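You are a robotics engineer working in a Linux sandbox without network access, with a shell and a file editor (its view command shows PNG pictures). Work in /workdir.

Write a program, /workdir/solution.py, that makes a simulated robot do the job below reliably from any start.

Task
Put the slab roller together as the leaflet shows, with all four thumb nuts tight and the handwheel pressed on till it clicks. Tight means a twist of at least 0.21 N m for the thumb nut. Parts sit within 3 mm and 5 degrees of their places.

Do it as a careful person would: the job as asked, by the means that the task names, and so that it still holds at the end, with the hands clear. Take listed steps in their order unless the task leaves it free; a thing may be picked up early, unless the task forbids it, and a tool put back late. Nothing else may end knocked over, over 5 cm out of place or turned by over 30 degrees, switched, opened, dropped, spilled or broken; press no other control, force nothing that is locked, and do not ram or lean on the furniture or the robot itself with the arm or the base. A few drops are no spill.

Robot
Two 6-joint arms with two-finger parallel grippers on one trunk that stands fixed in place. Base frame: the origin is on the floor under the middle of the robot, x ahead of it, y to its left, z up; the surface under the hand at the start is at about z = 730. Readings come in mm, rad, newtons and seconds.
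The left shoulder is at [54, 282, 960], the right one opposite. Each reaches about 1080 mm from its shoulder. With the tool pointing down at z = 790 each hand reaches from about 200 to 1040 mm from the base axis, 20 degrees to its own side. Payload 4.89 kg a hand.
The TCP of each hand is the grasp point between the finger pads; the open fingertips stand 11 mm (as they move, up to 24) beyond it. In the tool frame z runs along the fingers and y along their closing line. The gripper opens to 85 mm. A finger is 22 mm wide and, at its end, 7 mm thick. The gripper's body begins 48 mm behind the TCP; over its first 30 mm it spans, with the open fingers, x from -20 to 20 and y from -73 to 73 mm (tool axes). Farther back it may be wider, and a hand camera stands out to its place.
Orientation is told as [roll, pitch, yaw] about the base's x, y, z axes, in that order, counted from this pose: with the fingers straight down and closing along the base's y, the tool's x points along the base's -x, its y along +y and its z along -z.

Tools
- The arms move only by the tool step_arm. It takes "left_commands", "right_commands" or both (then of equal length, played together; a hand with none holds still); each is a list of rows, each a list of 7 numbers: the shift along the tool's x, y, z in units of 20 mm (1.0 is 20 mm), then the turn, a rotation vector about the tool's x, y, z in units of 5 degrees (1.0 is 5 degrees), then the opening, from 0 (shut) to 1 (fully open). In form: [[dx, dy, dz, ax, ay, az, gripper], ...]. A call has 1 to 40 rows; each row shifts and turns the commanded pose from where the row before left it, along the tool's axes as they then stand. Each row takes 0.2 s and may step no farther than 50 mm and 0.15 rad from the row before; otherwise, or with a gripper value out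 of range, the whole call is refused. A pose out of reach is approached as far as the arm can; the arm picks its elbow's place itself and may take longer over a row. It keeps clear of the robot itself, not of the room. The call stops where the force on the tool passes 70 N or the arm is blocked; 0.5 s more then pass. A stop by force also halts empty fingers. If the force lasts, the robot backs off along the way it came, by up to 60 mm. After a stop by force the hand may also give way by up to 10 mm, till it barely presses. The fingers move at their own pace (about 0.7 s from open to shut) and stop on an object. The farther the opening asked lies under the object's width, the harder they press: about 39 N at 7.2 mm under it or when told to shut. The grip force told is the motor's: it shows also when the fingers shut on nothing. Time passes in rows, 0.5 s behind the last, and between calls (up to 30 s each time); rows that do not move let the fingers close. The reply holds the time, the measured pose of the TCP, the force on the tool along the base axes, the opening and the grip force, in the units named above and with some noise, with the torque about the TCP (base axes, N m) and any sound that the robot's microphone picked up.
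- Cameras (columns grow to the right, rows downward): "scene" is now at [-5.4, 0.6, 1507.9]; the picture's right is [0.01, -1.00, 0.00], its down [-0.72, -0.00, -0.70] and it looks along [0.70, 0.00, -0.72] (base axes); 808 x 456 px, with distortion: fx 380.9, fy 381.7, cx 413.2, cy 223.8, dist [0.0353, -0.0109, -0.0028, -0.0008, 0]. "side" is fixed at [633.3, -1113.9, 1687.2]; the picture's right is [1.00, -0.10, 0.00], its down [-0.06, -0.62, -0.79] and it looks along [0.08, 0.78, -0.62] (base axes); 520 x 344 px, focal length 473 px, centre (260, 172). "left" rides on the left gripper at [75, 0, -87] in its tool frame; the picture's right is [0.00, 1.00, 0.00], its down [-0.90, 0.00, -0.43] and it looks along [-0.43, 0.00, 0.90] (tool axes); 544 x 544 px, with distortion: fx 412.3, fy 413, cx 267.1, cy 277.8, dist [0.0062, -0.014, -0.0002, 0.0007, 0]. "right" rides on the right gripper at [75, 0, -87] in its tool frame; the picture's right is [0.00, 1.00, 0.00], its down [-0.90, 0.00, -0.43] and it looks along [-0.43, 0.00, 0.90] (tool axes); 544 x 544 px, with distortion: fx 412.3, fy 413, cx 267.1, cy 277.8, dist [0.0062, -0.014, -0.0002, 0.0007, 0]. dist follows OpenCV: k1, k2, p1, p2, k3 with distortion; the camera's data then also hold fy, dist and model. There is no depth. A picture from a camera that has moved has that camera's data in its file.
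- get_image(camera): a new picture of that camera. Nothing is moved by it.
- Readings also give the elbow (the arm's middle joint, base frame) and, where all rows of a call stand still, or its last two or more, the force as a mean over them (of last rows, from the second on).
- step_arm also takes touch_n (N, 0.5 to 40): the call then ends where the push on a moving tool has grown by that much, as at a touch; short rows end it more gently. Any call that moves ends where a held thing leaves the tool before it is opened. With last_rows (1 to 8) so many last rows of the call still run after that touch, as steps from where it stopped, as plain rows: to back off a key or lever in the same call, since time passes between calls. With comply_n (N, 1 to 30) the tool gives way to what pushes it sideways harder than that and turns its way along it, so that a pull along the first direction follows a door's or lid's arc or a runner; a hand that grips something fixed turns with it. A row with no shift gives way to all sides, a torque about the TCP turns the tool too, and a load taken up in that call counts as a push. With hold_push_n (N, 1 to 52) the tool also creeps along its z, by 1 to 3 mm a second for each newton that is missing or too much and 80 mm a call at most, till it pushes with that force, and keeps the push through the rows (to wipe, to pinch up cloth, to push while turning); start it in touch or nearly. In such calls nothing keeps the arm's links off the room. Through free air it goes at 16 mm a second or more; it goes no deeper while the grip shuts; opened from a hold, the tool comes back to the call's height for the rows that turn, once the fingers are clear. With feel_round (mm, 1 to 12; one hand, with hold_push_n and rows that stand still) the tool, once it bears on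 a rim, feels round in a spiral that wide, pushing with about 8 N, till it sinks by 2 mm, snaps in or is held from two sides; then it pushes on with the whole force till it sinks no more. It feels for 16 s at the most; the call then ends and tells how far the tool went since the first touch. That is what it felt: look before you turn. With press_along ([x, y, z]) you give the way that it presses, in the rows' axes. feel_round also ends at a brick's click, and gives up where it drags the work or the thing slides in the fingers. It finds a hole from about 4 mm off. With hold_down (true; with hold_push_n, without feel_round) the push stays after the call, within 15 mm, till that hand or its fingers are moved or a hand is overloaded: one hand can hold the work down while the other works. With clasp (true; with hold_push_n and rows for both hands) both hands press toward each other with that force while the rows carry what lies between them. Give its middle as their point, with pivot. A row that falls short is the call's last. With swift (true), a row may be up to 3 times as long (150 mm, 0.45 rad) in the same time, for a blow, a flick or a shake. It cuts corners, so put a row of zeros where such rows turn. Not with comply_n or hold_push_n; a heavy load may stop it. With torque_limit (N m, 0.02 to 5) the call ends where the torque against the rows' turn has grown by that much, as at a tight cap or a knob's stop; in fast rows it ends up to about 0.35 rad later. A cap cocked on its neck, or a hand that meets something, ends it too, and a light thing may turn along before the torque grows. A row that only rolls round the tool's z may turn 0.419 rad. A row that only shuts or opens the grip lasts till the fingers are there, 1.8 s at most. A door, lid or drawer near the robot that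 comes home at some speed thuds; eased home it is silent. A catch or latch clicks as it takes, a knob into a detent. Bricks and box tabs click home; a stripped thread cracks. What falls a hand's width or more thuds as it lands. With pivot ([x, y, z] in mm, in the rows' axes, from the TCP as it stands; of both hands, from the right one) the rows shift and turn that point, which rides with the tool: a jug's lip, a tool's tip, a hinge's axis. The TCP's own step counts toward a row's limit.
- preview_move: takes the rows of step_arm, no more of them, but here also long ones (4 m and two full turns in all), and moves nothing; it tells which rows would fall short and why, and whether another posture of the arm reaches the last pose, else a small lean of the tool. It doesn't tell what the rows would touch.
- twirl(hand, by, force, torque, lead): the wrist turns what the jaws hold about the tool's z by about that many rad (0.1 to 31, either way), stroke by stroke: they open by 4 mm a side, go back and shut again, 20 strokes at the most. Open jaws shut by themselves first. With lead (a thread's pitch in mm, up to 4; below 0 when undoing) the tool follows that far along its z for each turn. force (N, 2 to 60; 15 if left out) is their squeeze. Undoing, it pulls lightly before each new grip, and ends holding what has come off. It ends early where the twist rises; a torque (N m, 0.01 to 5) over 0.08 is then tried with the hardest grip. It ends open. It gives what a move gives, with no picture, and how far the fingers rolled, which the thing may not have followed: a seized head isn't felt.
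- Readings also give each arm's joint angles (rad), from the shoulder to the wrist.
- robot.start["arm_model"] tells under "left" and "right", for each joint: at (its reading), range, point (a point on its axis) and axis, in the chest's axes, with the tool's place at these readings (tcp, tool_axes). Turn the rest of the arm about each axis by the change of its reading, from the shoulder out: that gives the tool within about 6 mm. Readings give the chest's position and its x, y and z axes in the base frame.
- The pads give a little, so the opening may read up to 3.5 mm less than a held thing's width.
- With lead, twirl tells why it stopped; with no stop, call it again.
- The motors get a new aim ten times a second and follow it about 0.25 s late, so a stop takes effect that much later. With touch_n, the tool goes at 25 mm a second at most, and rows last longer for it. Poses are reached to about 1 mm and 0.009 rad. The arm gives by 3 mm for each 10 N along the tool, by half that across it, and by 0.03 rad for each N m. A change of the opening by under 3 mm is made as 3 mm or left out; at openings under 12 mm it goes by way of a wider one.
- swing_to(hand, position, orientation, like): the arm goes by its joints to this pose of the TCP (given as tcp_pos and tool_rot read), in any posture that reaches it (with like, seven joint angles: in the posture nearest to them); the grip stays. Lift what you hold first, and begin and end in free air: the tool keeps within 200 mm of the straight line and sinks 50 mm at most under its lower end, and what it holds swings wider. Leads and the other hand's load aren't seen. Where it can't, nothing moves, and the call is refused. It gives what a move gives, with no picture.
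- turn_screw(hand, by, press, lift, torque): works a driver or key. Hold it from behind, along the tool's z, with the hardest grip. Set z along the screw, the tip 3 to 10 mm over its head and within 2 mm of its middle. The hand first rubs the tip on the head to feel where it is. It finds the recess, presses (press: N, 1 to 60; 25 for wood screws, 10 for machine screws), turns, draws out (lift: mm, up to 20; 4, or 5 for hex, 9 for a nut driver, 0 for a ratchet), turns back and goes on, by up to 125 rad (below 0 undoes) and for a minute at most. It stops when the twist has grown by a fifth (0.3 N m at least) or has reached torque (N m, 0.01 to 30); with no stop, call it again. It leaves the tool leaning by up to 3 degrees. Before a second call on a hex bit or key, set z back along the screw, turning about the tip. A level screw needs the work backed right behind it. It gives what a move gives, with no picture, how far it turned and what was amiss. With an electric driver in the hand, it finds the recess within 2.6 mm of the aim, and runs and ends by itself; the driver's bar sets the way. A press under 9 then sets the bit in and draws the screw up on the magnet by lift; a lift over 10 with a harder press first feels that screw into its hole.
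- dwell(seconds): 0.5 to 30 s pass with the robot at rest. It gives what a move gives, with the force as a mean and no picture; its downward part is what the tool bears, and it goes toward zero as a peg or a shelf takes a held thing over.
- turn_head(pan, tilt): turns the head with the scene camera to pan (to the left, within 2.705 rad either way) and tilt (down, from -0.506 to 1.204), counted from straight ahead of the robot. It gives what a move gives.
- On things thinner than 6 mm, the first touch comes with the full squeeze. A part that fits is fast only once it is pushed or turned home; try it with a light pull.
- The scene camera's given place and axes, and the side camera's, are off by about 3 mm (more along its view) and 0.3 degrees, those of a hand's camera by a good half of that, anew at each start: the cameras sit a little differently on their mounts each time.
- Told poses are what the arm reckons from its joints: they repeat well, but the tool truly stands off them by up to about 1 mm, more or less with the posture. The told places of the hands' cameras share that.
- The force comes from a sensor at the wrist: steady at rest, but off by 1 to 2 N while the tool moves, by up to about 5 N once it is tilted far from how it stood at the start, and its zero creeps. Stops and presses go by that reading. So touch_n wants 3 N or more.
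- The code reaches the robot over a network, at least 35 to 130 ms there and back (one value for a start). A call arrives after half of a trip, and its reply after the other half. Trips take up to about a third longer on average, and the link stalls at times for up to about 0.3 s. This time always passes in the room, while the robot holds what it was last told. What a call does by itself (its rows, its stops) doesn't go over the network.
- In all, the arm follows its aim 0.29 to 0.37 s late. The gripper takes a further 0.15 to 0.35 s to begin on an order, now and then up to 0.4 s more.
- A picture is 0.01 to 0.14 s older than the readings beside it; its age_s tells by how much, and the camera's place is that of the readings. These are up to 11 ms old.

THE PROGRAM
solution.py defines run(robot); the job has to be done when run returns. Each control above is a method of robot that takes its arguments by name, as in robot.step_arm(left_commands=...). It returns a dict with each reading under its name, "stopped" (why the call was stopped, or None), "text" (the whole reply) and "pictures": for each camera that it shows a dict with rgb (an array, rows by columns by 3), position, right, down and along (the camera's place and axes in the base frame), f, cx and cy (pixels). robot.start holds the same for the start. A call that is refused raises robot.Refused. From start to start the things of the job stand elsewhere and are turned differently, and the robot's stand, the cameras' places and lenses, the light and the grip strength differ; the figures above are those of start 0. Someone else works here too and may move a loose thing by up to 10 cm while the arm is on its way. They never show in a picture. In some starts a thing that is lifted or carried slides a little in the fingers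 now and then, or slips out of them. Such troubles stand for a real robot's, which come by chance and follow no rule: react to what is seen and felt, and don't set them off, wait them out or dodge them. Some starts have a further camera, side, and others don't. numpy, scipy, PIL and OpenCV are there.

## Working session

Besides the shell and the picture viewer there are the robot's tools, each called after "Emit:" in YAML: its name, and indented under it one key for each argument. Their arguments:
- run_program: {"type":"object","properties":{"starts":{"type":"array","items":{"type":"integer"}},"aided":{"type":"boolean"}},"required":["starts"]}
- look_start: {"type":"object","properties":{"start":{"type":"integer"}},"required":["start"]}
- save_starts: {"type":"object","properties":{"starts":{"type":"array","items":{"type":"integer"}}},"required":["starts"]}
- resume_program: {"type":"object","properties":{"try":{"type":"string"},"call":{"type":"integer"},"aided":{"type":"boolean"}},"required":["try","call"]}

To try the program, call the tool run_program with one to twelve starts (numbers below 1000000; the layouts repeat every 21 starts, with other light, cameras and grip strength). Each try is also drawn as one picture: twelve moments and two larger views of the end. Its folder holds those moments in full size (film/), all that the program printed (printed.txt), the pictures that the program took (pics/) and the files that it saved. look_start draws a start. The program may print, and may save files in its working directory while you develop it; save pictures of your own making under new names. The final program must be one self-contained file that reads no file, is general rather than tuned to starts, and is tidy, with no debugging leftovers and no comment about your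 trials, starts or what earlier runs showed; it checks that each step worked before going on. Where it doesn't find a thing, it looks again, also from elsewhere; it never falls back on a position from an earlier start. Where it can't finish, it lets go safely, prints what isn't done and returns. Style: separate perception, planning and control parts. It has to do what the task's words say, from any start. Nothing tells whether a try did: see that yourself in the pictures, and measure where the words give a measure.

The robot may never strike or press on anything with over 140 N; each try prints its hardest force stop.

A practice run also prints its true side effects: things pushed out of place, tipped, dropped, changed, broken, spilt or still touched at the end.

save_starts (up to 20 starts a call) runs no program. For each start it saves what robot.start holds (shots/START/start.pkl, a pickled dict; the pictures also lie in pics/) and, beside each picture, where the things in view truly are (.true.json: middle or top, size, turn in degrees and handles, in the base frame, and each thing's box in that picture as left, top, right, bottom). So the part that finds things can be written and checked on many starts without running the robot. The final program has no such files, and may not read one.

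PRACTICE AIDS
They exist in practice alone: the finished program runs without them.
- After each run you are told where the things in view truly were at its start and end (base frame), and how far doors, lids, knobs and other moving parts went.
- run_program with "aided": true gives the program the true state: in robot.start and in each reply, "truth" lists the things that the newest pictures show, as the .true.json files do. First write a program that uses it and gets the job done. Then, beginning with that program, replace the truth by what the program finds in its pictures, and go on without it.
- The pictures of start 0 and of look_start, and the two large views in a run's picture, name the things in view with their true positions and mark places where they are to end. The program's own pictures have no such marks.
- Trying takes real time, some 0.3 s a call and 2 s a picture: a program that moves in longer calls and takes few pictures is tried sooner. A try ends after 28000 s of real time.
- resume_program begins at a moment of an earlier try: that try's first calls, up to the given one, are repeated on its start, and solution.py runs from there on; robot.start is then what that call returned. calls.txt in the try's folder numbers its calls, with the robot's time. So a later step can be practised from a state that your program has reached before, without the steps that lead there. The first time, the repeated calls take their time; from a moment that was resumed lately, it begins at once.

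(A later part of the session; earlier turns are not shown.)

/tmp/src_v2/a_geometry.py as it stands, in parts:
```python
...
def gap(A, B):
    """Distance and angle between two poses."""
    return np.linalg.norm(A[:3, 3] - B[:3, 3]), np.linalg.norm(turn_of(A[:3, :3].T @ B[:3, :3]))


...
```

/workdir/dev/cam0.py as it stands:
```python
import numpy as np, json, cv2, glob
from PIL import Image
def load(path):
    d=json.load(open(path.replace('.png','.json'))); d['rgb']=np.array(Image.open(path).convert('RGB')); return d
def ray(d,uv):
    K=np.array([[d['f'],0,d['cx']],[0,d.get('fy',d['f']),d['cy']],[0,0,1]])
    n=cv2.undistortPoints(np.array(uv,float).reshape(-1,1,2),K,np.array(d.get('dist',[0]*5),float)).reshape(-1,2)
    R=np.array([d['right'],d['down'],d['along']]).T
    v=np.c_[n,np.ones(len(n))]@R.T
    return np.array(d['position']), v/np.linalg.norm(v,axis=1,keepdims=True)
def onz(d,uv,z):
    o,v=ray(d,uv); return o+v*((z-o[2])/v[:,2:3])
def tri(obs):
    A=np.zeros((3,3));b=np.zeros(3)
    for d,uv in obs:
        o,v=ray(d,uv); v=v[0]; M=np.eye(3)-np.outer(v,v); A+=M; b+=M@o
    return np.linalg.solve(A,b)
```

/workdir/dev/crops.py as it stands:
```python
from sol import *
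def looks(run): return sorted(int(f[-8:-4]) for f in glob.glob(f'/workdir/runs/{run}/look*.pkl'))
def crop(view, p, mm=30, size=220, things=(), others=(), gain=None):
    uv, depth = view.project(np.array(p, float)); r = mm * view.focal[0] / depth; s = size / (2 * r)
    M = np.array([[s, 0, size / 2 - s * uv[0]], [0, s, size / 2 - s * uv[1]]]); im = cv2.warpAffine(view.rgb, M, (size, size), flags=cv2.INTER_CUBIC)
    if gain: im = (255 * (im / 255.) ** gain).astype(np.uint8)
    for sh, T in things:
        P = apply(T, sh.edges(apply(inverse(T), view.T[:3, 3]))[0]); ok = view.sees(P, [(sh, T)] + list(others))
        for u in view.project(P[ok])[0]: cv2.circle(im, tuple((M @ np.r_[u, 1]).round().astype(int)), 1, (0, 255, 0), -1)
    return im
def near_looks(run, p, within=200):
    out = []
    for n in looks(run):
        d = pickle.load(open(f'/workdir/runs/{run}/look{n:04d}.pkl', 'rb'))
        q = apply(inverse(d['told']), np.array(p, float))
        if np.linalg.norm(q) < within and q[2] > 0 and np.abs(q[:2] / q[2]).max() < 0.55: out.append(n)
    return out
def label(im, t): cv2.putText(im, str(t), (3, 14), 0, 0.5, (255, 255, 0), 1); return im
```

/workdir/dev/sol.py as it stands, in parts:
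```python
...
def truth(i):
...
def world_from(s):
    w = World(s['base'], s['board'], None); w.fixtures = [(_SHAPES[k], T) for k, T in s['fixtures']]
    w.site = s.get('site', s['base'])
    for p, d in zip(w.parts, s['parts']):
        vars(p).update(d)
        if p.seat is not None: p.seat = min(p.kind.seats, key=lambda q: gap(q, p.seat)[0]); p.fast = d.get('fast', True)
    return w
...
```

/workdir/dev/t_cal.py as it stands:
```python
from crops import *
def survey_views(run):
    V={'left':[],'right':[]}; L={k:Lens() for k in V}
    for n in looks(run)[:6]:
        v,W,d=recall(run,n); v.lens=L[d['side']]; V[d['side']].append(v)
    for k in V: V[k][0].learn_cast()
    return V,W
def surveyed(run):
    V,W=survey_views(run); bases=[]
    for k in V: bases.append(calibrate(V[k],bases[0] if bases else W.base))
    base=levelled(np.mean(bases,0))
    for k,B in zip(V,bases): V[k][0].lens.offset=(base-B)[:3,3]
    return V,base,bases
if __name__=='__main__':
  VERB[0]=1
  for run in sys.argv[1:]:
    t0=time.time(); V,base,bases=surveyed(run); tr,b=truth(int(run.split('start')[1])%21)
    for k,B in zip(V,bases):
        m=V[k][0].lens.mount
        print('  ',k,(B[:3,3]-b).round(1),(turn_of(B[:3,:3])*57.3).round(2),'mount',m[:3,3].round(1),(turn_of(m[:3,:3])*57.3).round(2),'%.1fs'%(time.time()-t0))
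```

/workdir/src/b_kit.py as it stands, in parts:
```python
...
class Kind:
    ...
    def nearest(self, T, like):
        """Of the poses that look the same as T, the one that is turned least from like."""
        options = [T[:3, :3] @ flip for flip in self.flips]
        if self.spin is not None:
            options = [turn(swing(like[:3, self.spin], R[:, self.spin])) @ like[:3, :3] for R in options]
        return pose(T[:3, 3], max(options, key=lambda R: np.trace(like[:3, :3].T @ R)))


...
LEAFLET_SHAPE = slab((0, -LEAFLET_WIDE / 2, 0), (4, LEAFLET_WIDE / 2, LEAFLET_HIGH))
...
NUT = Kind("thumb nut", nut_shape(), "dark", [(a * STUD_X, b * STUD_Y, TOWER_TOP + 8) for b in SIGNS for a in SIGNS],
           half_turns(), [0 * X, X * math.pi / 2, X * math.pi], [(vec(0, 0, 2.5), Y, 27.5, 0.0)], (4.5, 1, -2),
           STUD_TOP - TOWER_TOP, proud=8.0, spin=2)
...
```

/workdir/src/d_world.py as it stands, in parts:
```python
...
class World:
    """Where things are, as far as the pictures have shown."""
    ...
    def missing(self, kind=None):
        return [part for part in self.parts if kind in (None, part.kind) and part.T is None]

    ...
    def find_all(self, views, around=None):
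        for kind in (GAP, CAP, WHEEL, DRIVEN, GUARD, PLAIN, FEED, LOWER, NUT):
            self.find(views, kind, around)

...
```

```bash
cd /workdir; cat src/f_control.py src/g_job.py
```

```text
# =====================================================================================
# Control: the arms, and the job's steps with their checks.
# =====================================================================================


class Trouble(Exception):
    """A step did not work out.  Near place, if one is given, things may not be as they were thought to be."""

    def __init__(self, what, place=None):
        super().__init__(what)
        self.place = place


class Arm:
    """One arm.  It keeps track of the commanded pose, since the rows count from there."""

    def __init__(self, robot, side):
        self.robot, self.side, self.sign = robot, side, 1 if side == "left" else -1
        self.kinematics = Kinematics(robot.start, side)
        self.lens, self.bias = Lens(), np.zeros(3)
        self.read(robot.start)
        self.aim, self.grip, self.parked = self.tcp, min(self.opening, FULL_OPENING), False
        self.plan, self.held = None, None  # while it holds a part: the plan for it, and its pose in the tool's frame

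    @property
    def tcp(self):
        return shifted(self.told, self.bias)

    @property
    def part(self):
        return None if self.plan is None else self.plan.part

    def read(self, reply):
        self.reply, self.stopped = reply, reply["stopped"] or ""
        self.told = pose(reply[f"{self.side}_tcp_pos"],
                         Rotation.from_euler("xyz", reply[f"{self.side}_tool_rot"]).as_matrix() @ TOOL_DOWN)
        self.force, self.opening = vec(*reply[f"{self.side}_wrist_force"]), reply[f"{self.side}_opening"]

    def call(self, name, **arguments):
        try:
            self.read(getattr(self.robot, name)(**arguments))
        except self.robot.Refused as refusal:
            raise Trouble(f"a move was refused: {refusal}") from refusal

    def heard(self, *sounds):
        return any(sound in str(self.reply.get("heard")) for sound in sounds)

    def look(self):
        view = View(self.robot.get_image(camera=self.side)["pictures"][self.side], self.lens, self.opening)
        change = view.tool[:3, 3] - self.tcp[:3, 3]
        self.bias, self.aim = self.bias + change, shifted(self.aim, change)
        return view

    def play(self, poses, **options):
        """Step through the poses, one row each; tells whether all rows ran."""
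        for first in range(0, len(poses), 40):
            ahead = poses[first:first + 40]
            steps = [inverse(A) @ B for A, B in zip([self.aim] + ahead, ahead)]
            rows = [[*(step[:3, 3] / 20).tolist(), *(turn_of(step[:3, :3]) / (5 * DEGREE)).tolist(),
                     float(self.grip / FULL_OPENING)] for step in steps]
            self.call("step_arm", **{f"{self.side}_commands": rows}, **options)
            self.aim = self.aim_after(ahead, options)
            note_call(self, ahead[-1], options)
            if self.plan is not None and self.opening < 4:
                part, self.part.T, self.plan = self.part, None, None
                raise Trouble(f"the {part.kind.name} has left the fingers", self.tcp[:3, 3])
            if self.stopped:
                return False
        return True

    def aim_after(self, poses, options):
        """The commanded pose after a call that was to run through the poses."""
        if "comply_n" in options or (self.stopped and "row's line" not in self.stopped):
            return self.tcp
        if "hold_push_n" in options:
            return pose(self.tcp[:3, 3], poses[-1][:3, :3])
        if self.stopped:
            return nearest_on([self.aim] + poses, self.tcp[:3, 3])
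        if np.linalg.norm(self.force) > 9:
            return poses[-1]
        distance, angle = gap(self.tcp, poses[-1])
        return nudged(poses[-1], offset_from(self.tcp, poses[-1]) * (1 if distance > 4 or angle > 0.03 else 0.3))

    def move(self, goal, speed=FAST, **options):
        return self.play(between(self.aim, goal, speed), **options)

    def push(self, by, speed=SLOW, **options):
        return self.move(shifted(self.aim, by), speed, **options)

    def back_off(self, distance):
        return self.push(-self.tcp[:3, 2] * distance, GENTLE)

    def settle(self, goal, within=0.5):
        """Go to a pose nearby, and make up for what the joints leave over."""
        self.move(goal, GENTLE)
        for _ in range(4):
            error = offset_from(goal, self.tcp)
            if self.stopped or (np.linalg.norm(error[:3] * (1, 1, 0.4)) < within and np.linalg.norm(error[3:]) < 0.008):
                break
            self.move(nudged(self.aim, 0.75 * error), GENTLE)

    def jaws(self, opening):
        if abs(opening - self.grip) > 1:
            self.grip = float(min(opening, FULL_OPENING))
            self.play([self.aim])

    def twirl(self, by, torque, lead):
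        """Turn what is between the jaws; tells how far the fingers rolled."""
        self.call("twirl", hand=self.side, by=by, force=20.0, torque=torque, lead=lead)
        self.aim, self.grip = self.tcp, self.opening
        note_call(self, self.aim, {"twirl": self.reply.get("fingers rolled")})
        return float(self.reply.get("fingers rolled", 0.0))


PARK = vec(380, 540, 1080)
SURVEY = (((-10, 290, -14), 0, 480), ((40, 0, 0), -90, 430), ((0, 300, -14), 50, 430))
LOOK_BACK = 68.0
NUT_TWIST = 0.4  # N m, well over what counts as tight
MOST_PRESS = 29.0  # N; more would shove the whole machine
PATIENCE = 14


class Job:
    """The steps of the leaflet, each with its checks."""

    def __init__(self, robot):
        self.robot, self.world, self.scene_lens = robot, None, Lens()
        self.arms = [Arm(robot, side) for side in ("left", "right")]
        self.doubts, self.searches = [], 0

    # ---- Getting about ----------------------------------------------------------------

    def travel(self, arm, goal):
        """Move through free air; the other arm first gets out of the way."""
        for other in self.arms:
            if other is not arm:
                self.park(other)
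        arm.parked = False
        self.follow_route(arm, goal)

    def follow_route(self, arm, goal):
        """Go slowly and feel for a touch where the way is narrow, and where a part is brought down."""
        load = None if arm.part is None else (arm.part.kind.shape, arm.held)
        up, across, down = plan_route(Room(self.world, arm.part), arm, arm.aim, goal, arm.opening, load)
        legs = [leg for leg in (up, across, down._replace(narrow=down.narrow or load is not None)) if leg.poses]
        for narrow, group in itertools.groupby(legs, key=lambda leg: leg.narrow):
            if not arm.play([T for leg in group for T in leg.poses], **({"touch_n": 9} if narrow else {})):
                raise Trouble(f"a move was stopped ({arm.stopped})", arm.tcp[:3, 3])

    def park(self, arm):
        if not arm.parked:
            self.follow_route(arm, tool_pose(PARK * (1, arm.sign, 1)))
            arm.parked = True

    def reach_in(self, arm, tool):
        """Bring the open fingers to a part along their own line, feeling for anything in the way."""
        self.travel(arm, tool @ pose(-Z * 35))
        arm.settle(tool @ pose(-Z * 35), 1.0)
        if not arm.push(tool[:3, 3] - arm.tcp[:3, 3], touch_n=6):
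            arm.back_off(40)
            raise Trouble("the fingers met something", tool[:3, 3])

    # ---- Looking ----------------------------------------------------------------------

    def look_at(self, arm, points, wanted, opening=FULL_OPENING, part=None, unlike=()):
        """A view of the points in a list, which is empty if the hand cannot get to see them."""
        T = plan_look(Room(self.world, part), arm, points, wanted, max(opening, arm.opening), unlike)
        if T is None:
            return []
        self.travel(arm, T)
        arm.jaws(opening)
        return [arm.look()]

    def look_around(self, arm, sights):
        views = []
        for target, yaw, distance in sights:
            target = apply(self.world.site, vec(*target) * (1, arm.sign, 1))
            views += self.look_at(arm, target[None], look_pose(target, arm.sign * yaw * DEGREE, distance))
        return views

    def overview(self):
        """The head's view and the base's pose in it; the head turns if the base does not show."""
        for head in (None, (0.0, 0.8), (0.35, 0.65), (-0.35, 0.65), (0.0, 0.5)):
            if head is not None:
                self.robot.turn_head(pan=head[0], tilt=head[1])
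            view = View(self.robot.get_image(camera="scene")["pictures"]["scene"], self.scene_lens)
            view.learn_cast()
            base = find_base([view])
            if base is not None:
                return view, base
        raise Trouble("the base is not to be seen")

    def survey(self):
        """Find the base, learn how the cameras sit, and find the parts."""
        for arm in self.arms:
            above = shifted(arm.aim, Z * max(0, PARK[2] - arm.aim[2, 3]))
            arm.grip, arm.parked = FULL_OPENING, True
            arm.play(between(arm.aim, above, FAST) + between(above, tool_pose(PARK * (1, arm.sign, 1)), FAST))
        scene, rough = self.overview()
        self.world = World(rough, find_board(scene, [scene], rough, []), None)
        views, bases = [], []
        for arm in self.arms:
            own = self.look_around(arm, SURVEY)
            if not own:
                raise Trouble(f"the {arm.side} hand cannot get to see the board")
            own[0].learn_cast()
            bases.append(calibrate(own, bases[0] if bases else rough))
            views += own
        base = levelled(np.mean(bases, 0))
        for lens, seen in zip([arm.lens for arm in self.arms] + [self.scene_lens], bases + [rough]):
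            lens.offset = (base - seen)[:3, 3]
        board = find_board(scene, views, base, [(BASE_SHAPE, base)])
        self.world = World(base, board, find_leaflet(scene, views, base, board))
        self.world.find_all(views)
        if self.world.missing():
            self.search_everywhere()
        self.world.add_stands()
        note("survey", base[:3, 3], [part.kind.name for part in self.world.missing()])

    def search_near(self, place):
        """Look again around a place where things are not as they were thought to be."""
        arm = min(self.arms, key=lambda arm: np.linalg.norm(arm.kinematics.shoulder - place) + 150 * arm.parked)
        target, views = vec(*place[:2], self.world.ground(place) + 20), []
        for yaw in (0, -70 * arm.sign):
            views += self.look_at(arm, target[None], look_pose(target, yaw * DEGREE, 360),
                                  unlike=[view.tool for view in views])
        self.world.update(views, place)

    def search_everywhere(self):
        """Look over the whole table again, each time from other sides."""
        self.searches += 1
        sights = [((x + 110 * (self.searches % 2), y, z), wrap(yaw + 40 * self.searches, 180), distance)
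                  for (x, y, z), yaw, distance in SURVEY]
        self.world.update([view for arm in self.arms for view in self.look_around(arm, sights)])

    def inspect(self, plan):
        """Look at a part from close by, and from a second side where it lies oddly or shows poorly."""
        part, kind, world = plan.part, plan.part.kind, self.world
        points, others, views = apply(part.T, probes(kind)[0]), world.things(part), []
        for _ in range(2):
            views += self.look_at(plan.arm, points, plan.take.tool @ pose(-Z * LOOK_BACK), plan.take.opening, part,
                                  [view.tool for view in views])
            if not views:
                raise Trouble(f"the hand cannot get to see the {kind.name}")
            score, T = world.examine(world.stencil(views, kind, others), kind, part.T, others)
            note("close look", kind.name, round(score, 2), offset_from(kind.nearest(T, part.T), part.T) * (1, 1, 1, 57, 57, 57))
            if score < HOPELESS or (score > SURE and kind.rest_of(T) == 0):
                break
        if score < LIKELY or gap(T, part.T)[0] > 15:
            place, part.T = part.T[:3, 3], None
            raise Trouble(f"the {kind.name} is not where it was", place)
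        part.T = kind.nearest(T, part.T)

    def confirm(self, arm, part, seat, proud):
        """See that a part is in its seat, or stands out of it by proud; where in doubt, from a second side too."""
        kind, world, views = part.kind, self.world, [arm.look()]
        place = part.T = shifted(world.base @ seat, -world.way_in(kind) * proud)
        world.track_base(views)
        T = world.sight_at_seat(views, part, seat, [proud])
        if T is None or not world.sits(kind, T, seat, proud):
            for _ in range(2):
                views += self.look_at(arm, apply(place, probes(kind)[0]), look_pose(place[:3, 3], 0, 220), part=part,
                                      unlike=[view.tool for view in views])
            world.track_base(views)
            T = world.sight_at_seat(views, part, seat, np.arange(0, kind.entry + 4, 7))
        world.place(part, T, seat)
        if T is None or not world.sits(kind, T, seat, proud):
            raise Trouble(f"the {kind.name} is not in its seat", place[:3, 3] if T is None else None)

    # ---- Taking and laying down -------------------------------------------------------

    def take(self, plan):
        arm, part, grip, kind = plan.arm, plan.part, plan.grip, plan.part.kind
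        try:
            self.inspect(plan)
            stance = plan_take(Room(self.world, part), arm, grip, take_options(arm, part, grip), np.inf)
            if stance is None:
                raise Trouble(f"the {kind.name} cannot be taken that way")
            arm.jaws(stance.opening)
            self.reach_in(arm, stance.tool)
            held = inverse(arm.tcp) @ kind.nearest(part.T, arm.tcp @ inverse(grip.G))
            arm.jaws(0)
            if not -4 < arm.opening - grip.width < 2:
                arm.jaws(stance.opening)
                arm.back_off(40)
                raise Trouble(f"the fingers missed the {kind.name}", part.T[:3, 3])
        except Trouble:
            part.failures.append(plan.take.tool)
            raise
        arm.plan, arm.held = plan._replace(take=stance), inverse(grip.G)
        arm.held[[0, 2], 3] = held[[0, 2], 3]
        arm.push(Z * 25, 8.0)

    def let_go(self, arm, opening):
        arm.part.T, arm.plan = arm.tcp @ arm.held, None
        arm.jaws(opening)
        arm.back_off(LOOK_BACK)

    def lay_down(self, arm, stance):
        self.travel(arm, shifted(stance.tool, Z * 20))
        arm.push(-Z * 21, touch_n=4)
        part = arm.part
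        self.let_go(arm, stance.opening)
        part.T = self.world.settled(part.kind, part.T)

    # ---- Fitting ----------------------------------------------------------------------

    def line_up(self, plan):
        """Bring the held part before its seat; gives the tool's pose that has it in the seat."""
        arm, kind, world = plan.arm, plan.part.kind, self.world
        way = world.way_in(kind)
        goal = kind.nearest(world.base @ plan.seat, plan.put.tool @ arm.held) @ inverse(arm.held)
        self.travel(arm, shifted(goal, -way * (kind.entry + 12)))
        view = arm.look()
        arm.held = sight_held(view, kind, arm.held, world.things(arm.part))
        world.track_base([view], arm.part, [(kind.shape, view.tool @ arm.held)])
        goal = kind.nearest(world.base @ plan.seat, arm.tcp @ arm.held) @ inverse(arm.held)
        end = shifted(goal, Z * plan.put.short)
        if (not -4 < arm.opening - plan.grip.width < 2 or arm.kinematics.stretch(end) > 0.996
                or Room(world, arm.part).arm_clearance(arm, end, arm.opening, ROOMY) < -0.5):
            raise Trouble(f"the {kind.name} has shifted too far in the fingers")
        arm.settle(shifted(goal, -way * (kind.entry + 3)))
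        return goal

    def slide_in(self, plan, goal, feel):
        """Push the held part gently to its seat and tell how far it is left short.

        Where the part butts, the hand feels round; without feel, only once the part has entered.
        """
        arm, kind, short = plan.arm, plan.part.kind, plan.put.short
        way = self.world.way_in(kind)

        def left():
            return (goal - arm.tcp)[:3, 3] @ way

        for touch in (6, 9, 9, 9, 9):
            before = left()
            arm.push(way * (before - short - kind.proud + (0 if short else 1.5)), touch_n=touch, comply_n=3)
            note("left", round(left(), 1), "aside", (arm.tcp - goal)[:3, 3])
            stuck = left() > before - 3
            if left() < short + kind.proud + 2 or (stuck and not feel and left() > kind.entry - 5):
                break
            if stuck:
                arm.play([arm.aim] * 2, hold_push_n=8, feel_round=4, press_along=(way @ arm.tcp[:3, :3]).tolist())
        return left()

    def mount(self, plan):
        arm, kind = plan.arm, plan.part.kind
        for attempt in range(3):
            left = self.slide_in(plan, self.line_up(plan), feel=attempt > 0)
            if left < plan.put.short + kind.proud + 4:
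                self.let_go(arm, plan.put.opening)
                return self.confirm(arm, plan.part, plan.seat, kind.proud)
            arm.push(-self.world.way_in(kind) * (kind.entry + 12 - left), GENTLE)
        raise Trouble(f"the {kind.name} does not go in", arm.tcp[:3, 3])

    def get_ready(self, part, tools, opening):
        """Choose an arm and one of the tool poses for work on a part, and set the jaws for it."""
        chosen = plan_fastening(self.world, self.arms, part, tools, opening)
        if chosen is None:
            raise Trouble(f"no hand gets at the {part.kind.name}", part.T[:3, 3])
        arm, tool = chosen
        self.travel(arm, tool @ pose(-Z * LOOK_BACK))
        arm.jaws(opening)
        return arm, tool

    def tighten(self, nut):
        """Run a nut down its stud till the twist has risen."""
        grip, floor = upright_grip(NUT), (self.world.base @ nut.seat)[2, 3]
        arm, tool = self.get_ready(nut, np.array(NUT.alike(nut.T)) @ grip.G, grip.width + 13)
        self.reach_in(arm, tool)
        high = nut.T[2, 3] - floor
        for _ in range(5):
            high -= arm.twirl(31.0, NUT_TWIST, THREAD_PITCH) * THREAD_PITCH / (2 * math.pi)
            tight = "torque asked" in arm.stopped
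            arm.jaws(grip.width + 13)
            if tight:
                break
            upright = turned(arm.aim, swing(arm.aim[:3, 2], -Z))[:3, :3]
            arm.settle(pose(tool[:3, 3] + Z * (floor + max(high, 1.0) - nut.T[2, 3]), upright), 0.8)
        arm.back_off(LOOK_BACK)
        self.confirm(arm, nut, nut.seat, 0.0)
        if not tight:
            raise Trouble("a thumb nut does not get tight")
        nut.fast = True

    def press_on(self, wheel):
        """Press on the wheel's hub with the shut fingertips till it clicks."""
        way = self.world.way_in(WHEEL)
        arm, tool = self.get_ready(wheel, [pressing_pose(wheel.T, way)], 0.0)
        self.travel(arm, shifted(tool, -way * 14))
        arm.push(way * 20, touch_n=5)
        for _ in range(16):
            if arm.heard("snap", "click") or -arm.force @ way > MOST_PRESS:
                break
            arm.push(way * (1.5 if -arm.force @ way < MOST_PRESS - 8 else 0.8))
        clicked = arm.heard("snap", "click")
        arm.move(shifted(tool, -way * 20), GENTLE)
        if not clicked:
            raise Trouble("the handwheel does not click", wheel.T[:3, 3])
        wheel.fast = True
        self.centre(wheel)

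    def centre(self, wheel):
        """The press has shifted the roller within its play: draw it back by the wheel's rim."""
        grip, place = upright_grip(WHEEL), self.world.base @ wheel.seat
        arm, tool = self.get_ready(wheel, np.array(WHEEL.alike(place)) @ grip.G, grip.width + 14)
        self.world.track_base([arm.look()])
        self.reach_in(arm, self.world.base @ wheel.seat @ inverse(place) @ tool)
        arm.jaws(0)
        arm.jaws(grip.width + 14)
        arm.back_off(LOOK_BACK)
        self.confirm(arm, wheel, wheel.seat, 0.0)

    # ---- The whole job ----------------------------------------------------------------

    def advance(self, kind, seat):
        """Do the next thing that a seat needs."""
        world = self.world
        if world.occupant(seat) is not None:
            return (self.tighten if kind is NUT else self.press_on)(world.occupant(seat))
        if not world.loose(kind):
            return self.search_everywhere()
        plan = plan_next(world, self.arms, kind, seat)
        if plan is None:
            raise Trouble(f"no hand can take the {kind.name}", world.loose(kind)[0].T[:3, 3])
        note_plan(plan)
        self.take(plan)
        if plan.seat is not None:
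            return self.mount(plan)
        self.lay_down(plan.arm, plan.put)
        plan.part.regrips += 1

    def recover(self):
        """Put back what a hand still holds, and look again wherever things went otherwise than planned."""
        for arm in self.arms:
            if arm.plan is not None:
                self.lay_down(arm, arm.plan.take)
        while self.doubts:
            self.search_near(self.doubts.pop())

    def assemble(self):
        attempts = collections.Counter()
        while self.world.open_steps():
            kind, seat = self.world.open_steps()[0]
            attempts[id(seat)] += 1
            if attempts[id(seat)] > PATIENCE:
                raise Trouble(f"the {kind.name} could not be fitted")
            try:
                self.recover()
                self.advance(*self.world.open_steps()[0])
                note_state(self)
            except Trouble as trouble:
                print("Trying again:", trouble)
                note("TROUBLE", trouble)
                self.doubts += [] if trouble.place is None else [trouble.place]

    def withdraw(self):
        """Empty the hands and take them clear of the work."""
        for arm in self.arms:
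            try:
                if arm.plan is not None:
                    self.lay_down(arm, arm.plan.take)
                self.park(arm)
            except Trouble as trouble:
                print(f"The {arm.side} hand is not clear:", trouble)


def run(robot):
    job = Job(robot)
    try:
        job.survey()
        note_state(job)
        job.assemble()
        print("Done: the slab roller is together.")
    except Trouble as trouble:
        steps = STEPS if job.world is None else [kind for kind, _ in job.world.open_steps()]
        print(f"Stopped: {trouble}. Not done:", ", ".join(kind.name for kind in steps))
    job.withdraw()
```

```bash
cd /workdir; cat build.py; cat dev/t_survey.py; cat dev/sol.py; ls dev
```

```text
"""build.py [dev [state.pkl] [extra.py]] | final"""
import sys, glob, re, base64, zlib
src = ''.join(open(f).read() for f in sorted(glob.glob('/workdir/src/[a-y]_*.py')))
if sys.argv[1] == 'final':
    src = ''.join(l for l in src.splitlines(True) if not re.match(r'\s*note(_\w+)?\(', l))
else:
    st = [a for a in sys.argv[2:] if a.endswith('.pkl')]
    src += '\nRESUME = %r\n' % (base64.b64encode(zlib.compress(open(st[0], 'rb').read())).decode() if st else None)
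    src += open('/workdir/dev/wrap.py').read()
    for a in sys.argv[2:]:
        if a.endswith('.py'): src += '\n' + open(a).read()
compile(src, 'solution.py', 'exec'); open('/workdir/solution.py', 'w').write(src); print(len(src.splitlines()), 'lines')
from t_cal import *
for run in sys.argv[1:]:
    V,base,bases=surveyed(run); tr,b=truth(int(run.split('start')[1])%21); views=V['left']+V['right']
    s=pickle.load(open(sorted(glob.glob(f'/workdir/runs/{run}/state*.pkl'))[0],'rb'))
    W=World(base,s['board'],None); W.fixtures=[f for f in world_from(s).fixtures if f[0] is LEAFLET_SHAPE]; t0=time.time(); VERB[0]=int(os.environ.get('V',0)); W.find_all(views); VERB[0]=0
    print(run,'%.0fs'%(time.time()-t0),'missing',[p.kind.name for p in W.missing()])
    for p in W.parts:
        if p.T is None: continue
        c=[(np.linalg.norm(T[:3,3]-p.T[:3,3]),t) for k,T,t in tr if k is p.kind]
        if c:
            d,t=min(c,key=lambda o:o[0])
            if d>2.2 or (p.kind is NUT and (t['tilt'] or p.T[2,2]<0.99)): print('   ',p.kind.name,p.T[:3,3].round(1),p.T[:3,2].round(2),'off %.1f'%d,'tilt',t.get('tilt'))
import glob as _g, sys, json, pickle, time, os
for _f in sorted(_g.glob('/workdir/src/[a-y]_*.py')): exec(compile(open(_f).read(),_f,'exec'))
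import glob
VERB=[0]
def note(*a):
    if VERB[0]: print(*a)
from cam0 import load
np.set_printoptions(precision=2,suppress=True,linewidth=200)
KINDS={k.name:k for k in STEPS}
def truth(i):
    seen={}
    for f in sorted(glob.glob(f'/workdir/shots/{i}/pics/*.true.json')):
        for t in json.load(open(f))['things']: seen[(t['name'],tuple(t['centre']))]=t
    out=[]
    for (n,c),t in seen.items():
        c=vec(*c); R=np.eye(3)
        if 'block' in n or 'cap' in n or 'guard' in n: R=turn(Z*math.radians(t['yaw']+90))
        if 'cap' in n: c[2]=762
        if 'gap' in n: c[2]=767.5
        if 'driven' in n: c[1]+=20.5
        if 'nut' in n: R=turn(Y*math.radians(t['tilt']))
        out.append((KINDS[n],pose(c,R),t))
    b=[T for n,T,t in out if n is PLAIN][0][:3,3]+(149,259.7,-8)
    return out,b
def draw(view,things,others=(),s=1.0,col=(0,255,0),im=None):
    im=cv2.resize(view.rgb,None,fx=s,fy=s,interpolation=cv2.INTER_CUBIC) if im is None else im
    for sh,T in things:
        P=apply(T,sh.edges(apply(inverse(T),view.T[:3,3]))[0]); ok=view.sees(P,[(sh,T)]+list(others))
        for u in view.project(P[ok])[0]: cv2.circle(im,tuple(((u+0.5)*s-0.5).round().astype(int)),1 if s>1.2 else 0,col,-1)
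    return im
def sheet(ims,cols,out='/tmp/m.png'):
    h=max(i.shape[0] for i in ims); w=max(i.shape[1] for i in ims); W=np.zeros((h*((len(ims)+cols-1)//cols),w*cols,3),np.uint8)
    for k,i in enumerate(ims): W[(k//cols)*h:(k//cols)*h+i.shape[0],(k%cols)*w:(k%cols)*w+i.shape[1]]=i
    cv2.imwrite(out,W[...,::-1])
def note_call(*a): pass
def note_plan(*a): pass
def note_state(*a): pass
_SHAPES = {'base': BASE_SHAPE, 'leaflet': LEAFLET_SHAPE, **{k.name: k.stand for k in STEPS if k.stand is not None}}
def world_from(s):
    w = World(s['base'], s['board'], None); w.fixtures = [(_SHAPES[k], T) for k, T in s['fixtures']]
    w.site = s.get('site', s['base'])
    for p, d in zip(w.parts, s['parts']):
        vars(p).update(d)
        if p.seat is not None: p.seat = min(p.kind.seats, key=lambda q: gap(q, p.seat)[0]); p.fast = d.get('fast', True)
    return w
def recall(run, n):
    """The view, world and record of look number n of a run."""
    d = pickle.load(open(f'/workdir/runs/{run}/look{n:04d}.pkl', 'rb')); lens = Lens(); vars(lens).update(d['state']['arms'][d['side'] == 'right']['lens'])
    fs = [f for f in glob.glob(f'/workdir/runs/{run}/pics/*_{d["side"]}.json') if np.abs(np.array(json.load(open(f))['position']) - d['told'][:3, 3]).max() < 0.06]
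    return View(load(sorted(fs)[0].replace('.json', '.png')), lens, d['opening']), world_from(d['state']), d
class FakeArm:
    def __init__(s,start,side):
        s.side=side; s.kinematics=Kinematics(start,side); s.parked=False; s.tcp=tool_pose((380,540 if side=='left' else -540,1080))
def arms_from(d): return [FakeArm(d['state']['start'],k) for k in ('left','right')]
def show(P,W):
    if P is None: return 'None'
    g=P.grip; return f'{P.part.kind.name[:9]:9} {"seat" if P.seat is not None else "REST"} {P.arm.side[0]} c{P.cost:.1f} g{g.cost:.1f} take {P.take.cost:.1f} l{lean_of(P.take.tool)/DEGREE:.0f} o{P.take.opening-g.width:.0f} put {P.put.cost:.1f} l{lean_of(P.put.tool)/DEGREE:.0f} s{P.put.short} from {(P.part.T[:3,3]-W.base[:3,3]).round()} to {((P.put.tool@inverse(g.G))[:3,3]-W.base[:3,3]).round()}'
cam0.py
chk1.py
colstat.py
crops.py
ev.sh
exp_lib.py
fit_all.py
fit_base.py
fit_base_def.py
fit_fing.py
fit_wheel.py
geofit.py
leaf.py
lg.sh
lib0.py
mont.py
rect_grip.py
sol.py
t_base.py
t_cal.py
t_cal2.py
t_cal3.py
t_cal4.py
t_chock.py
t_drv.py
t_find.py
t_leaf.py
t_leaf2.py
t_leaf3.py
t_leaf4.py
t_mask.py
t_nut0.py
t_nut1.py
t_nut2.py
t_nut3.py
t_nut4.py
t_nut5.py
t_plan.py
t_regrip.py
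t_survey.py
t_wheel.py
t_wheel2.py
t_wheel3.py
t_wheel4.py
wrap.py
x_fast.py
x_nut.py
x_survey.py
x_wheel.py
```

```bash
cd /workdir/dev; cat > t_survey.py <<'EOF'
from t_cal import *
for run in sys.argv[1:]:
    V,base,bases=surveyed(run); tr,b=truth(int(run.split('start')[1])%21); views=V['left']+V['right']
    s=pickle.load(open(sorted(glob.glob(f'/workdir/runs/{run}/state*.pkl'))[0],'rb'))
    W=World(base,s['board'],None); W.fixtures=[f for f in world_from(s).fixtures if f[0] is LEAFLET_SHAPE]; t0=time.time(); VERB[0]=int(os.environ.get('V',0)); W.find_all(views); VERB[0]=0
    print(run,'%.0fs'%(time.time()-t0),'missing',[p.kind.name for p in W.missing()])
    for p in W.parts:
        if p.T is None: continue
        c=[(np.linalg.norm(T[:3,3]-p.T[:3,3]),t,T) for k,T,t in tr if k is p.kind]
        if c:
            d,t,T=min(c,key=lambda o:o[0]); a=gap(p.kind.nearest(p.T,T),T)[1]
            if d>2.2 or a>0.1 or (p.kind is NUT and (t['tilt'] or p.T[2,2]<0.99)): print('   ',p.kind.name,p.T[:3,3].round(1),p.T[:3,2].round(2),'off %.1f'%d,'ang %.0f'%(a*57),'tilt',t.get('tilt'))
EOF
(python t_survey.py 013_start21 013_start31 013_start32 012_start0 012_start11 > /tmp/a.txt 2>&1 &) ; python t_survey.py 013_start33 013_start35 013_start36 012_start12 012_start14; sleep 5; cat /tmp/a.txt
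```

```text
013_start33 6s missing []
    thumb nut [1005.1 -249.7  738.2] [0. 0. 1.] off 80.6 ang 0 tilt 0
013_start35 21s missing []
    driven roller [ 534.8 -240.5  765.5] [-0.05  0.03  1.  ] off 6.3 ang 2 tilt 90
    thumb nut [ 780.5 -189.4  742.2] [ 1.   -0.01  0.01] off 2.2 ang 1 tilt 90
    thumb nut [ 776.8 -276.4  740.7] [0.75 0.06 0.66] off 3.4 ang 3 tilt 49
    thumb nut [ 673.8 -301.9  749.4] [ 0. -0.  1.] off 104.0 ang 49 tilt 49
    thumb nut [801.3   5.1 737.3] [0. 0. 1.] off 2.4 ang 0 tilt 0
    feed roller [463.2 385.3 756.8] [-0.    0.01  1.  ] off 2.7 ang 1 tilt 90
    feed roller [525.  385.8 756.6] [-0.    0.01  1.  ] off 2.3 ang 1 tilt 90
    guard bar [ 602.  -255.8  746.6] [ 0. -0.  1.] off 2.5 ang 0 tilt 0
013_start36 9s missing []
    thumb nut [ 829.5 -366.4  742.9] [ 0.87  0.48 -0.02] off 0.6 ang 29 tilt 90
    thumb nut [ 749.6 -360.   749.6] [ 0. -0.  1.] off 79.9 ang 89 tilt 90
012_start12 5s missing []
    thumb nut [1005.2 -249.5  738.7] [ 0. -0.  1.] off 80.5 ang 0 tilt 0
012_start14 20s missing []
    thumb nut [ 774.2 -275.2  741.7] [0.75 0.08 0.66] off 0.4 ang 5 tilt 49
    thumb nut [ 778.4 -188.6  742.7] [ 1.    0.   -0.01] off 0.9 ang 0 tilt 90
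    thumb nut [ 672.1 -301.1  749.8] [ 0. -0.  1.] off 105.4 ang 49 tilt 49
013_start21 16s missing []
    thumb nut [ 929.  -342.1  743.1] [ 1.    0.02 -0.01] off 137.2 ang 90 tilt 0
    thumb nut [919.5  21.9 744.9] [-0.97 -0.01 -0.26] off 5.4 ang 161 tilt 57
013_start31 10s missing []
    thumb nut [825.7   4.7 745.6] [-0.9  -0.11 -0.42] off 4.5 ang 164 tilt 51
    thumb nut [ 844.1 -398.2  738.5] [-0.01  0.01 -1.  ] off 128.8 ang 178 tilt 0
013_start32 8s missing ['plain roller']
    thumb nut [ 924.4 -304.3  743.5] [ 0.79 -0.61 -0.02] off 1.0 ang 38 tilt 90
    thumb nut [ 812.9 -243.7  749.2] [ 0. -0.  1.] off 73.1 ang 0 tilt 0
012_start0 18s missing []
    plain roller [ 609.2 -304.8  763.8] [0.06 0.01 1.  ] off 7.8 ang 0 tilt 90
    thumb nut [ 928.9 -342.7  743.1] [ 1.   -0.01 -0.01] off 137.3 ang 90 tilt 0
    thumb nut [922.9  18.3 742.2] [ 0.83 -0.11  0.54] off 0.8 ang 6 tilt 57
012_start11 10s missing []
    thumb nut [ 929.  -308.3  743.9] [-0.79  0.62 -0.01] off 6.0 ang 141 tilt 90
    thumb nut [ 812.8 -244.2  749.9] [ 0. -0.  1.] off 73.6 ang 0 tilt 0
```

```bash
cd /workdir; cat dev/wrap.py; cat dev/lg.sh dev/ev.sh; cat dev/t_drv.py; grep -n "TROUBLE" runs/013_start32/log.txt runs/013_start21/log.txt runs/013_start35/log.txt | cut -c1-200
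```

```text
# ---------------- dev wrapper ----------------
import pickle, base64, time, traceback, zlib
np.set_printoptions(precision=2, suppress=True, linewidth=220)
_LOG = open('log.txt', 'w'); _N = [0]; _T0 = time.time()
def note(*a): print(f'   ', *a, file=_LOG, flush=True)
def note_call(arm, goal, options):
    r = arm.reply; heard = [l for l in r['text'].splitlines() if l.startswith('heard') or 'tool went' in l]
    heard += [] if bool(r.get('heard')) == any(l.startswith('heard') for l in heard) else ['HEARDKEY?']
    print(f"#{_N[0]} {r['t']:.1f} {arm.side[0]} {arm.tcp[:3,3].round(1)} e{(arm.tcp-goal)[:3,3].round(1)} r{(offset_from(arm.tcp,goal)[3:]*57.3).round(1)} F{arm.force} o{arm.opening}/{arm.grip:.0f}",
          {k: v for k, v in options.items() if k != 'press_along'} or '', (arm.stopped or '')[:150], *heard, file=_LOG, flush=True)
def note_plan(P):
    g = P.grip
    print(f'PLAN {P.part.kind.name} {"seat" if P.seat is not None else "REST"} {P.arm.side} c{P.cost:.1f} g{g.cost:.1f} w{g.width} take {P.take.cost:.1f} l{lean_of(P.take.tool)/DEGREE:.0f} o{P.take.opening-g.width:.0f} put {P.put.cost:.1f} l{lean_of(P.put.tool)/DEGREE:.0f} s{P.put.short} from {P.part.T[:3,3].round()} real {time.time()-_T0:.0f} cpu {time.process_time():.0f}', file=_LOG, flush=True)
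_SHAPES = {'base': BASE_SHAPE, 'leaflet': LEAFLET_SHAPE, **{k.name: k.stand for k in STEPS if k.stand is not None}}
_START = {}
def state_of(job):
    w = job.world; names = {id(v): k for k, v in _SHAPES.items()}
    return dict(start=_START, n=_N[0], base=w.base, board=w.board, fixtures=[(names[id(s)], T) for s, T in w.fixtures],
                site=w.site, parts=[{k: v for k, v in vars(p).items() if k != 'kind'} for p in w.parts], scene=vars(job.scene_lens),
                arms=[dict(lens=vars(a.lens), bias=a.bias, parked=a.parked, grip=a.grip, aim=a.aim) for a in job.arms])
def note_state(job):
    pickle.dump(state_of(job), open(f'state{_N[0]:04d}.pkl', 'wb')); print('STATE', _N[0], file=_LOG, flush=True)
def restore(job, s):
    w = job.world = World(s['base'], s['board'], None); w.fixtures = [(_SHAPES[k], T) for k, T in s['fixtures']]
    w.site = s.get('site', s['base'])
    for p, d in zip(w.parts, s['parts']):
        vars(p).update(d)
        if p.seat is not None: p.seat = min(p.kind.seats, key=lambda q: gap(q, p.seat)[0]); p.fast = d.get('fast', True)
    vars(job.scene_lens).update(s['scene'])
    for a, d in zip(job.arms, s['arms']):
        vars(a.lens).update(d['lens']); a.bias, a.parked, a.grip, a.aim = d['bias'], d['parked'], d['grip'], d['aim']
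class _Proxy:
    def __init__(s, robot): s._r = robot; s.start = robot.start; s.Refused = robot.Refused
    def __getattr__(s, name):
        f = getattr(s._r, name)
        def call(**k):
            _N[0] += 1; return f(**k)
        return call
_look = Arm.look
def _saving_look(arm):
    v = _look(arm); print(f'#{_N[0]} look {arm.side} bias {arm.bias}', file=_LOG, flush=True)
    if _JOB[0].world is not None:
        pickle.dump(dict(side=arm.side, opening=v.opening, told=v.told, state=state_of(_JOB[0]), held=arm.held, part=None if arm.part is None else _JOB[0].world.parts.index(arm.part)), open(f'look{_N[0]:04d}.pkl', 'wb'))
    return v
Arm.look = _saving_look
_JOB = [None]; _init = Job.__init__
def _job_init(self, robot): _init(self, robot); _JOB[0] = self
Job.__init__ = _job_init
_run = run
def run(robot):
    p = _Proxy(robot)
    try:
        if RESUME:
            s = pickle.loads(zlib.decompress(base64.b64decode(RESUME))); p.start = {**s['start'], **{k: v for k, v in robot.start.items() if k not in s['start']}}
            _START.update(s['start']); _N[0] = s['n']
            def resumed(self): restore(self, s)
            Job.survey = resumed
        else:
            _START.update({k: robot.start[k] for k in ('arm_model', 'chest position', 'chest axes')})
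        _run(p)
    except Exception:
        traceback.print_exc(); traceback.print_exc(file=_LOG)
    print('calls', _N[0], 'real %.0f cpu %.0f' % (time.time() - _T0, time.process_time()), file=_LOG, flush=True)
#!/bin/bash
# lg.sh RUN FROM TO : compact log lines between two call numbers
awk -v a=$2 -v b=$3 '/^#/{n=substr($1,2)+0} n>=a && n<=b' /workdir/runs/$1/log.txt | sed 's/stopped in row/ROW/; s/the force on the tool changed by as much as was asked.*/touch/; s/; the commanded pose is now the measured one//; s/e\[0. 0. 0.\] r\[0. 0. 0.\] //; s/  */ /g; s/\[ /[/g' | cut -c1-${4:-230}
#!/bin/bash
# ev.sh RUN FROM TO [width]: events only
awk -v a=$2 -v b=$3 '/^#/{n=substr($1,2)+0} n>=a && n<=b && !/^#/ {print n, $0}' /workdir/runs/$1/log.txt | grep -v "STATE\| review \|at seat .* 0.[0-4][0-9]* [0-9.]* \[\|find .* 0\.[0-7][0-9]* \[" | sed 's/  */ /g; s/\[ /[/g; s/lower bearing block/lower/; s/thumb nut/nut/; s/ real .*//; s/; the commanded.*//; s/the force on the tool changed by as much as was asked/touch/' | cut -c1-${4:-130}
from t_cal import *
import re
ims=[]
for run in sys.argv[1:]:
    L=open(f'/workdir/runs/{run}/log.txt').read().splitlines(); ns=[]
    for i,l in enumerate(L):
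        if 'close look driven' in l or 'in hand driven' in l or 'at seat driven' in l: ns.append((l.split()[0],[int(x.split()[0][1:]) for x in L[:i] if x.startswith('#')][-1]))
    for what,n in ns[:3]:
        v,W,d=recall(run,n); part=[p for p in W.parts if p.kind is DRIVEN][0]; others=W.things(part); T=part.T if what!='in' else v.tool@d['held']
        if what=='at': T=W.base@DRIVEN.seats[0]
        st=W.stencil([v],DRIVEN,others); r=[fit_pose([v],DRIVEN.shape,T@pose(R=f),others,RESTING,(7,4,2)) for f in half_turns(Z)]
        print(run,what,n,['%.2f'%x[1] for x in r],[support([v],DRIVEN.shape,x[0],np.zeros((1,3)),0.3).round() for x in r]); ims.append(cv2.resize(draw(v,[(DRIVEN.shape,r[0][0])],others),None,fx=0.7,fy=0.7))
    V,base,bases=surveyed(run); views=V['left']+V['right']; v,W,d=recall(run,ns[0][1]); part=[p for p in W.parts if p.kind is DRIVEN][0]; others=W.things(part); bv=best_views(views,part.T[:3,3])
    r=[fit_pose(bv,DRIVEN.shape,part.T@pose(R=f),others,RESTING,(7,4,2)) for f in half_turns(Z)]; print('   survey',part.T[:3,1].round(1),['%.2f'%x[1] for x in r],[support(bv,DRIVEN.shape,x[0],np.zeros((1,3)),0.3).round() for x in r])
sheet(ims[:3],3)
runs/013_start32/log.txt:112:    TROUBLE a move was stopped (stopped in row 5 (right hand): the force on the tool changed by as much as was asked; the commanded pose now lies on the row's line, as far
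runs/013_start32/log.txt:115:    TROUBLE the lower bearing block has left the fingers
runs/013_start32/log.txt:152:    TROUBLE a move was stopped (stopped in row 4 (right hand): the force on the tool changed by as much as was asked; the commanded pose now lies on the row's line, as far
runs/013_start32/log.txt:179:    TROUBLE the lower bearing block has left the fingers
runs/013_start32/log.txt:200:    TROUBLE the lower bearing block cannot be taken that way
runs/013_start32/log.txt:235:    TROUBLE the plain roller is not where it was
runs/013_start32/log.txt:633:    TROUBLE the thumb nut cannot be taken that way
```

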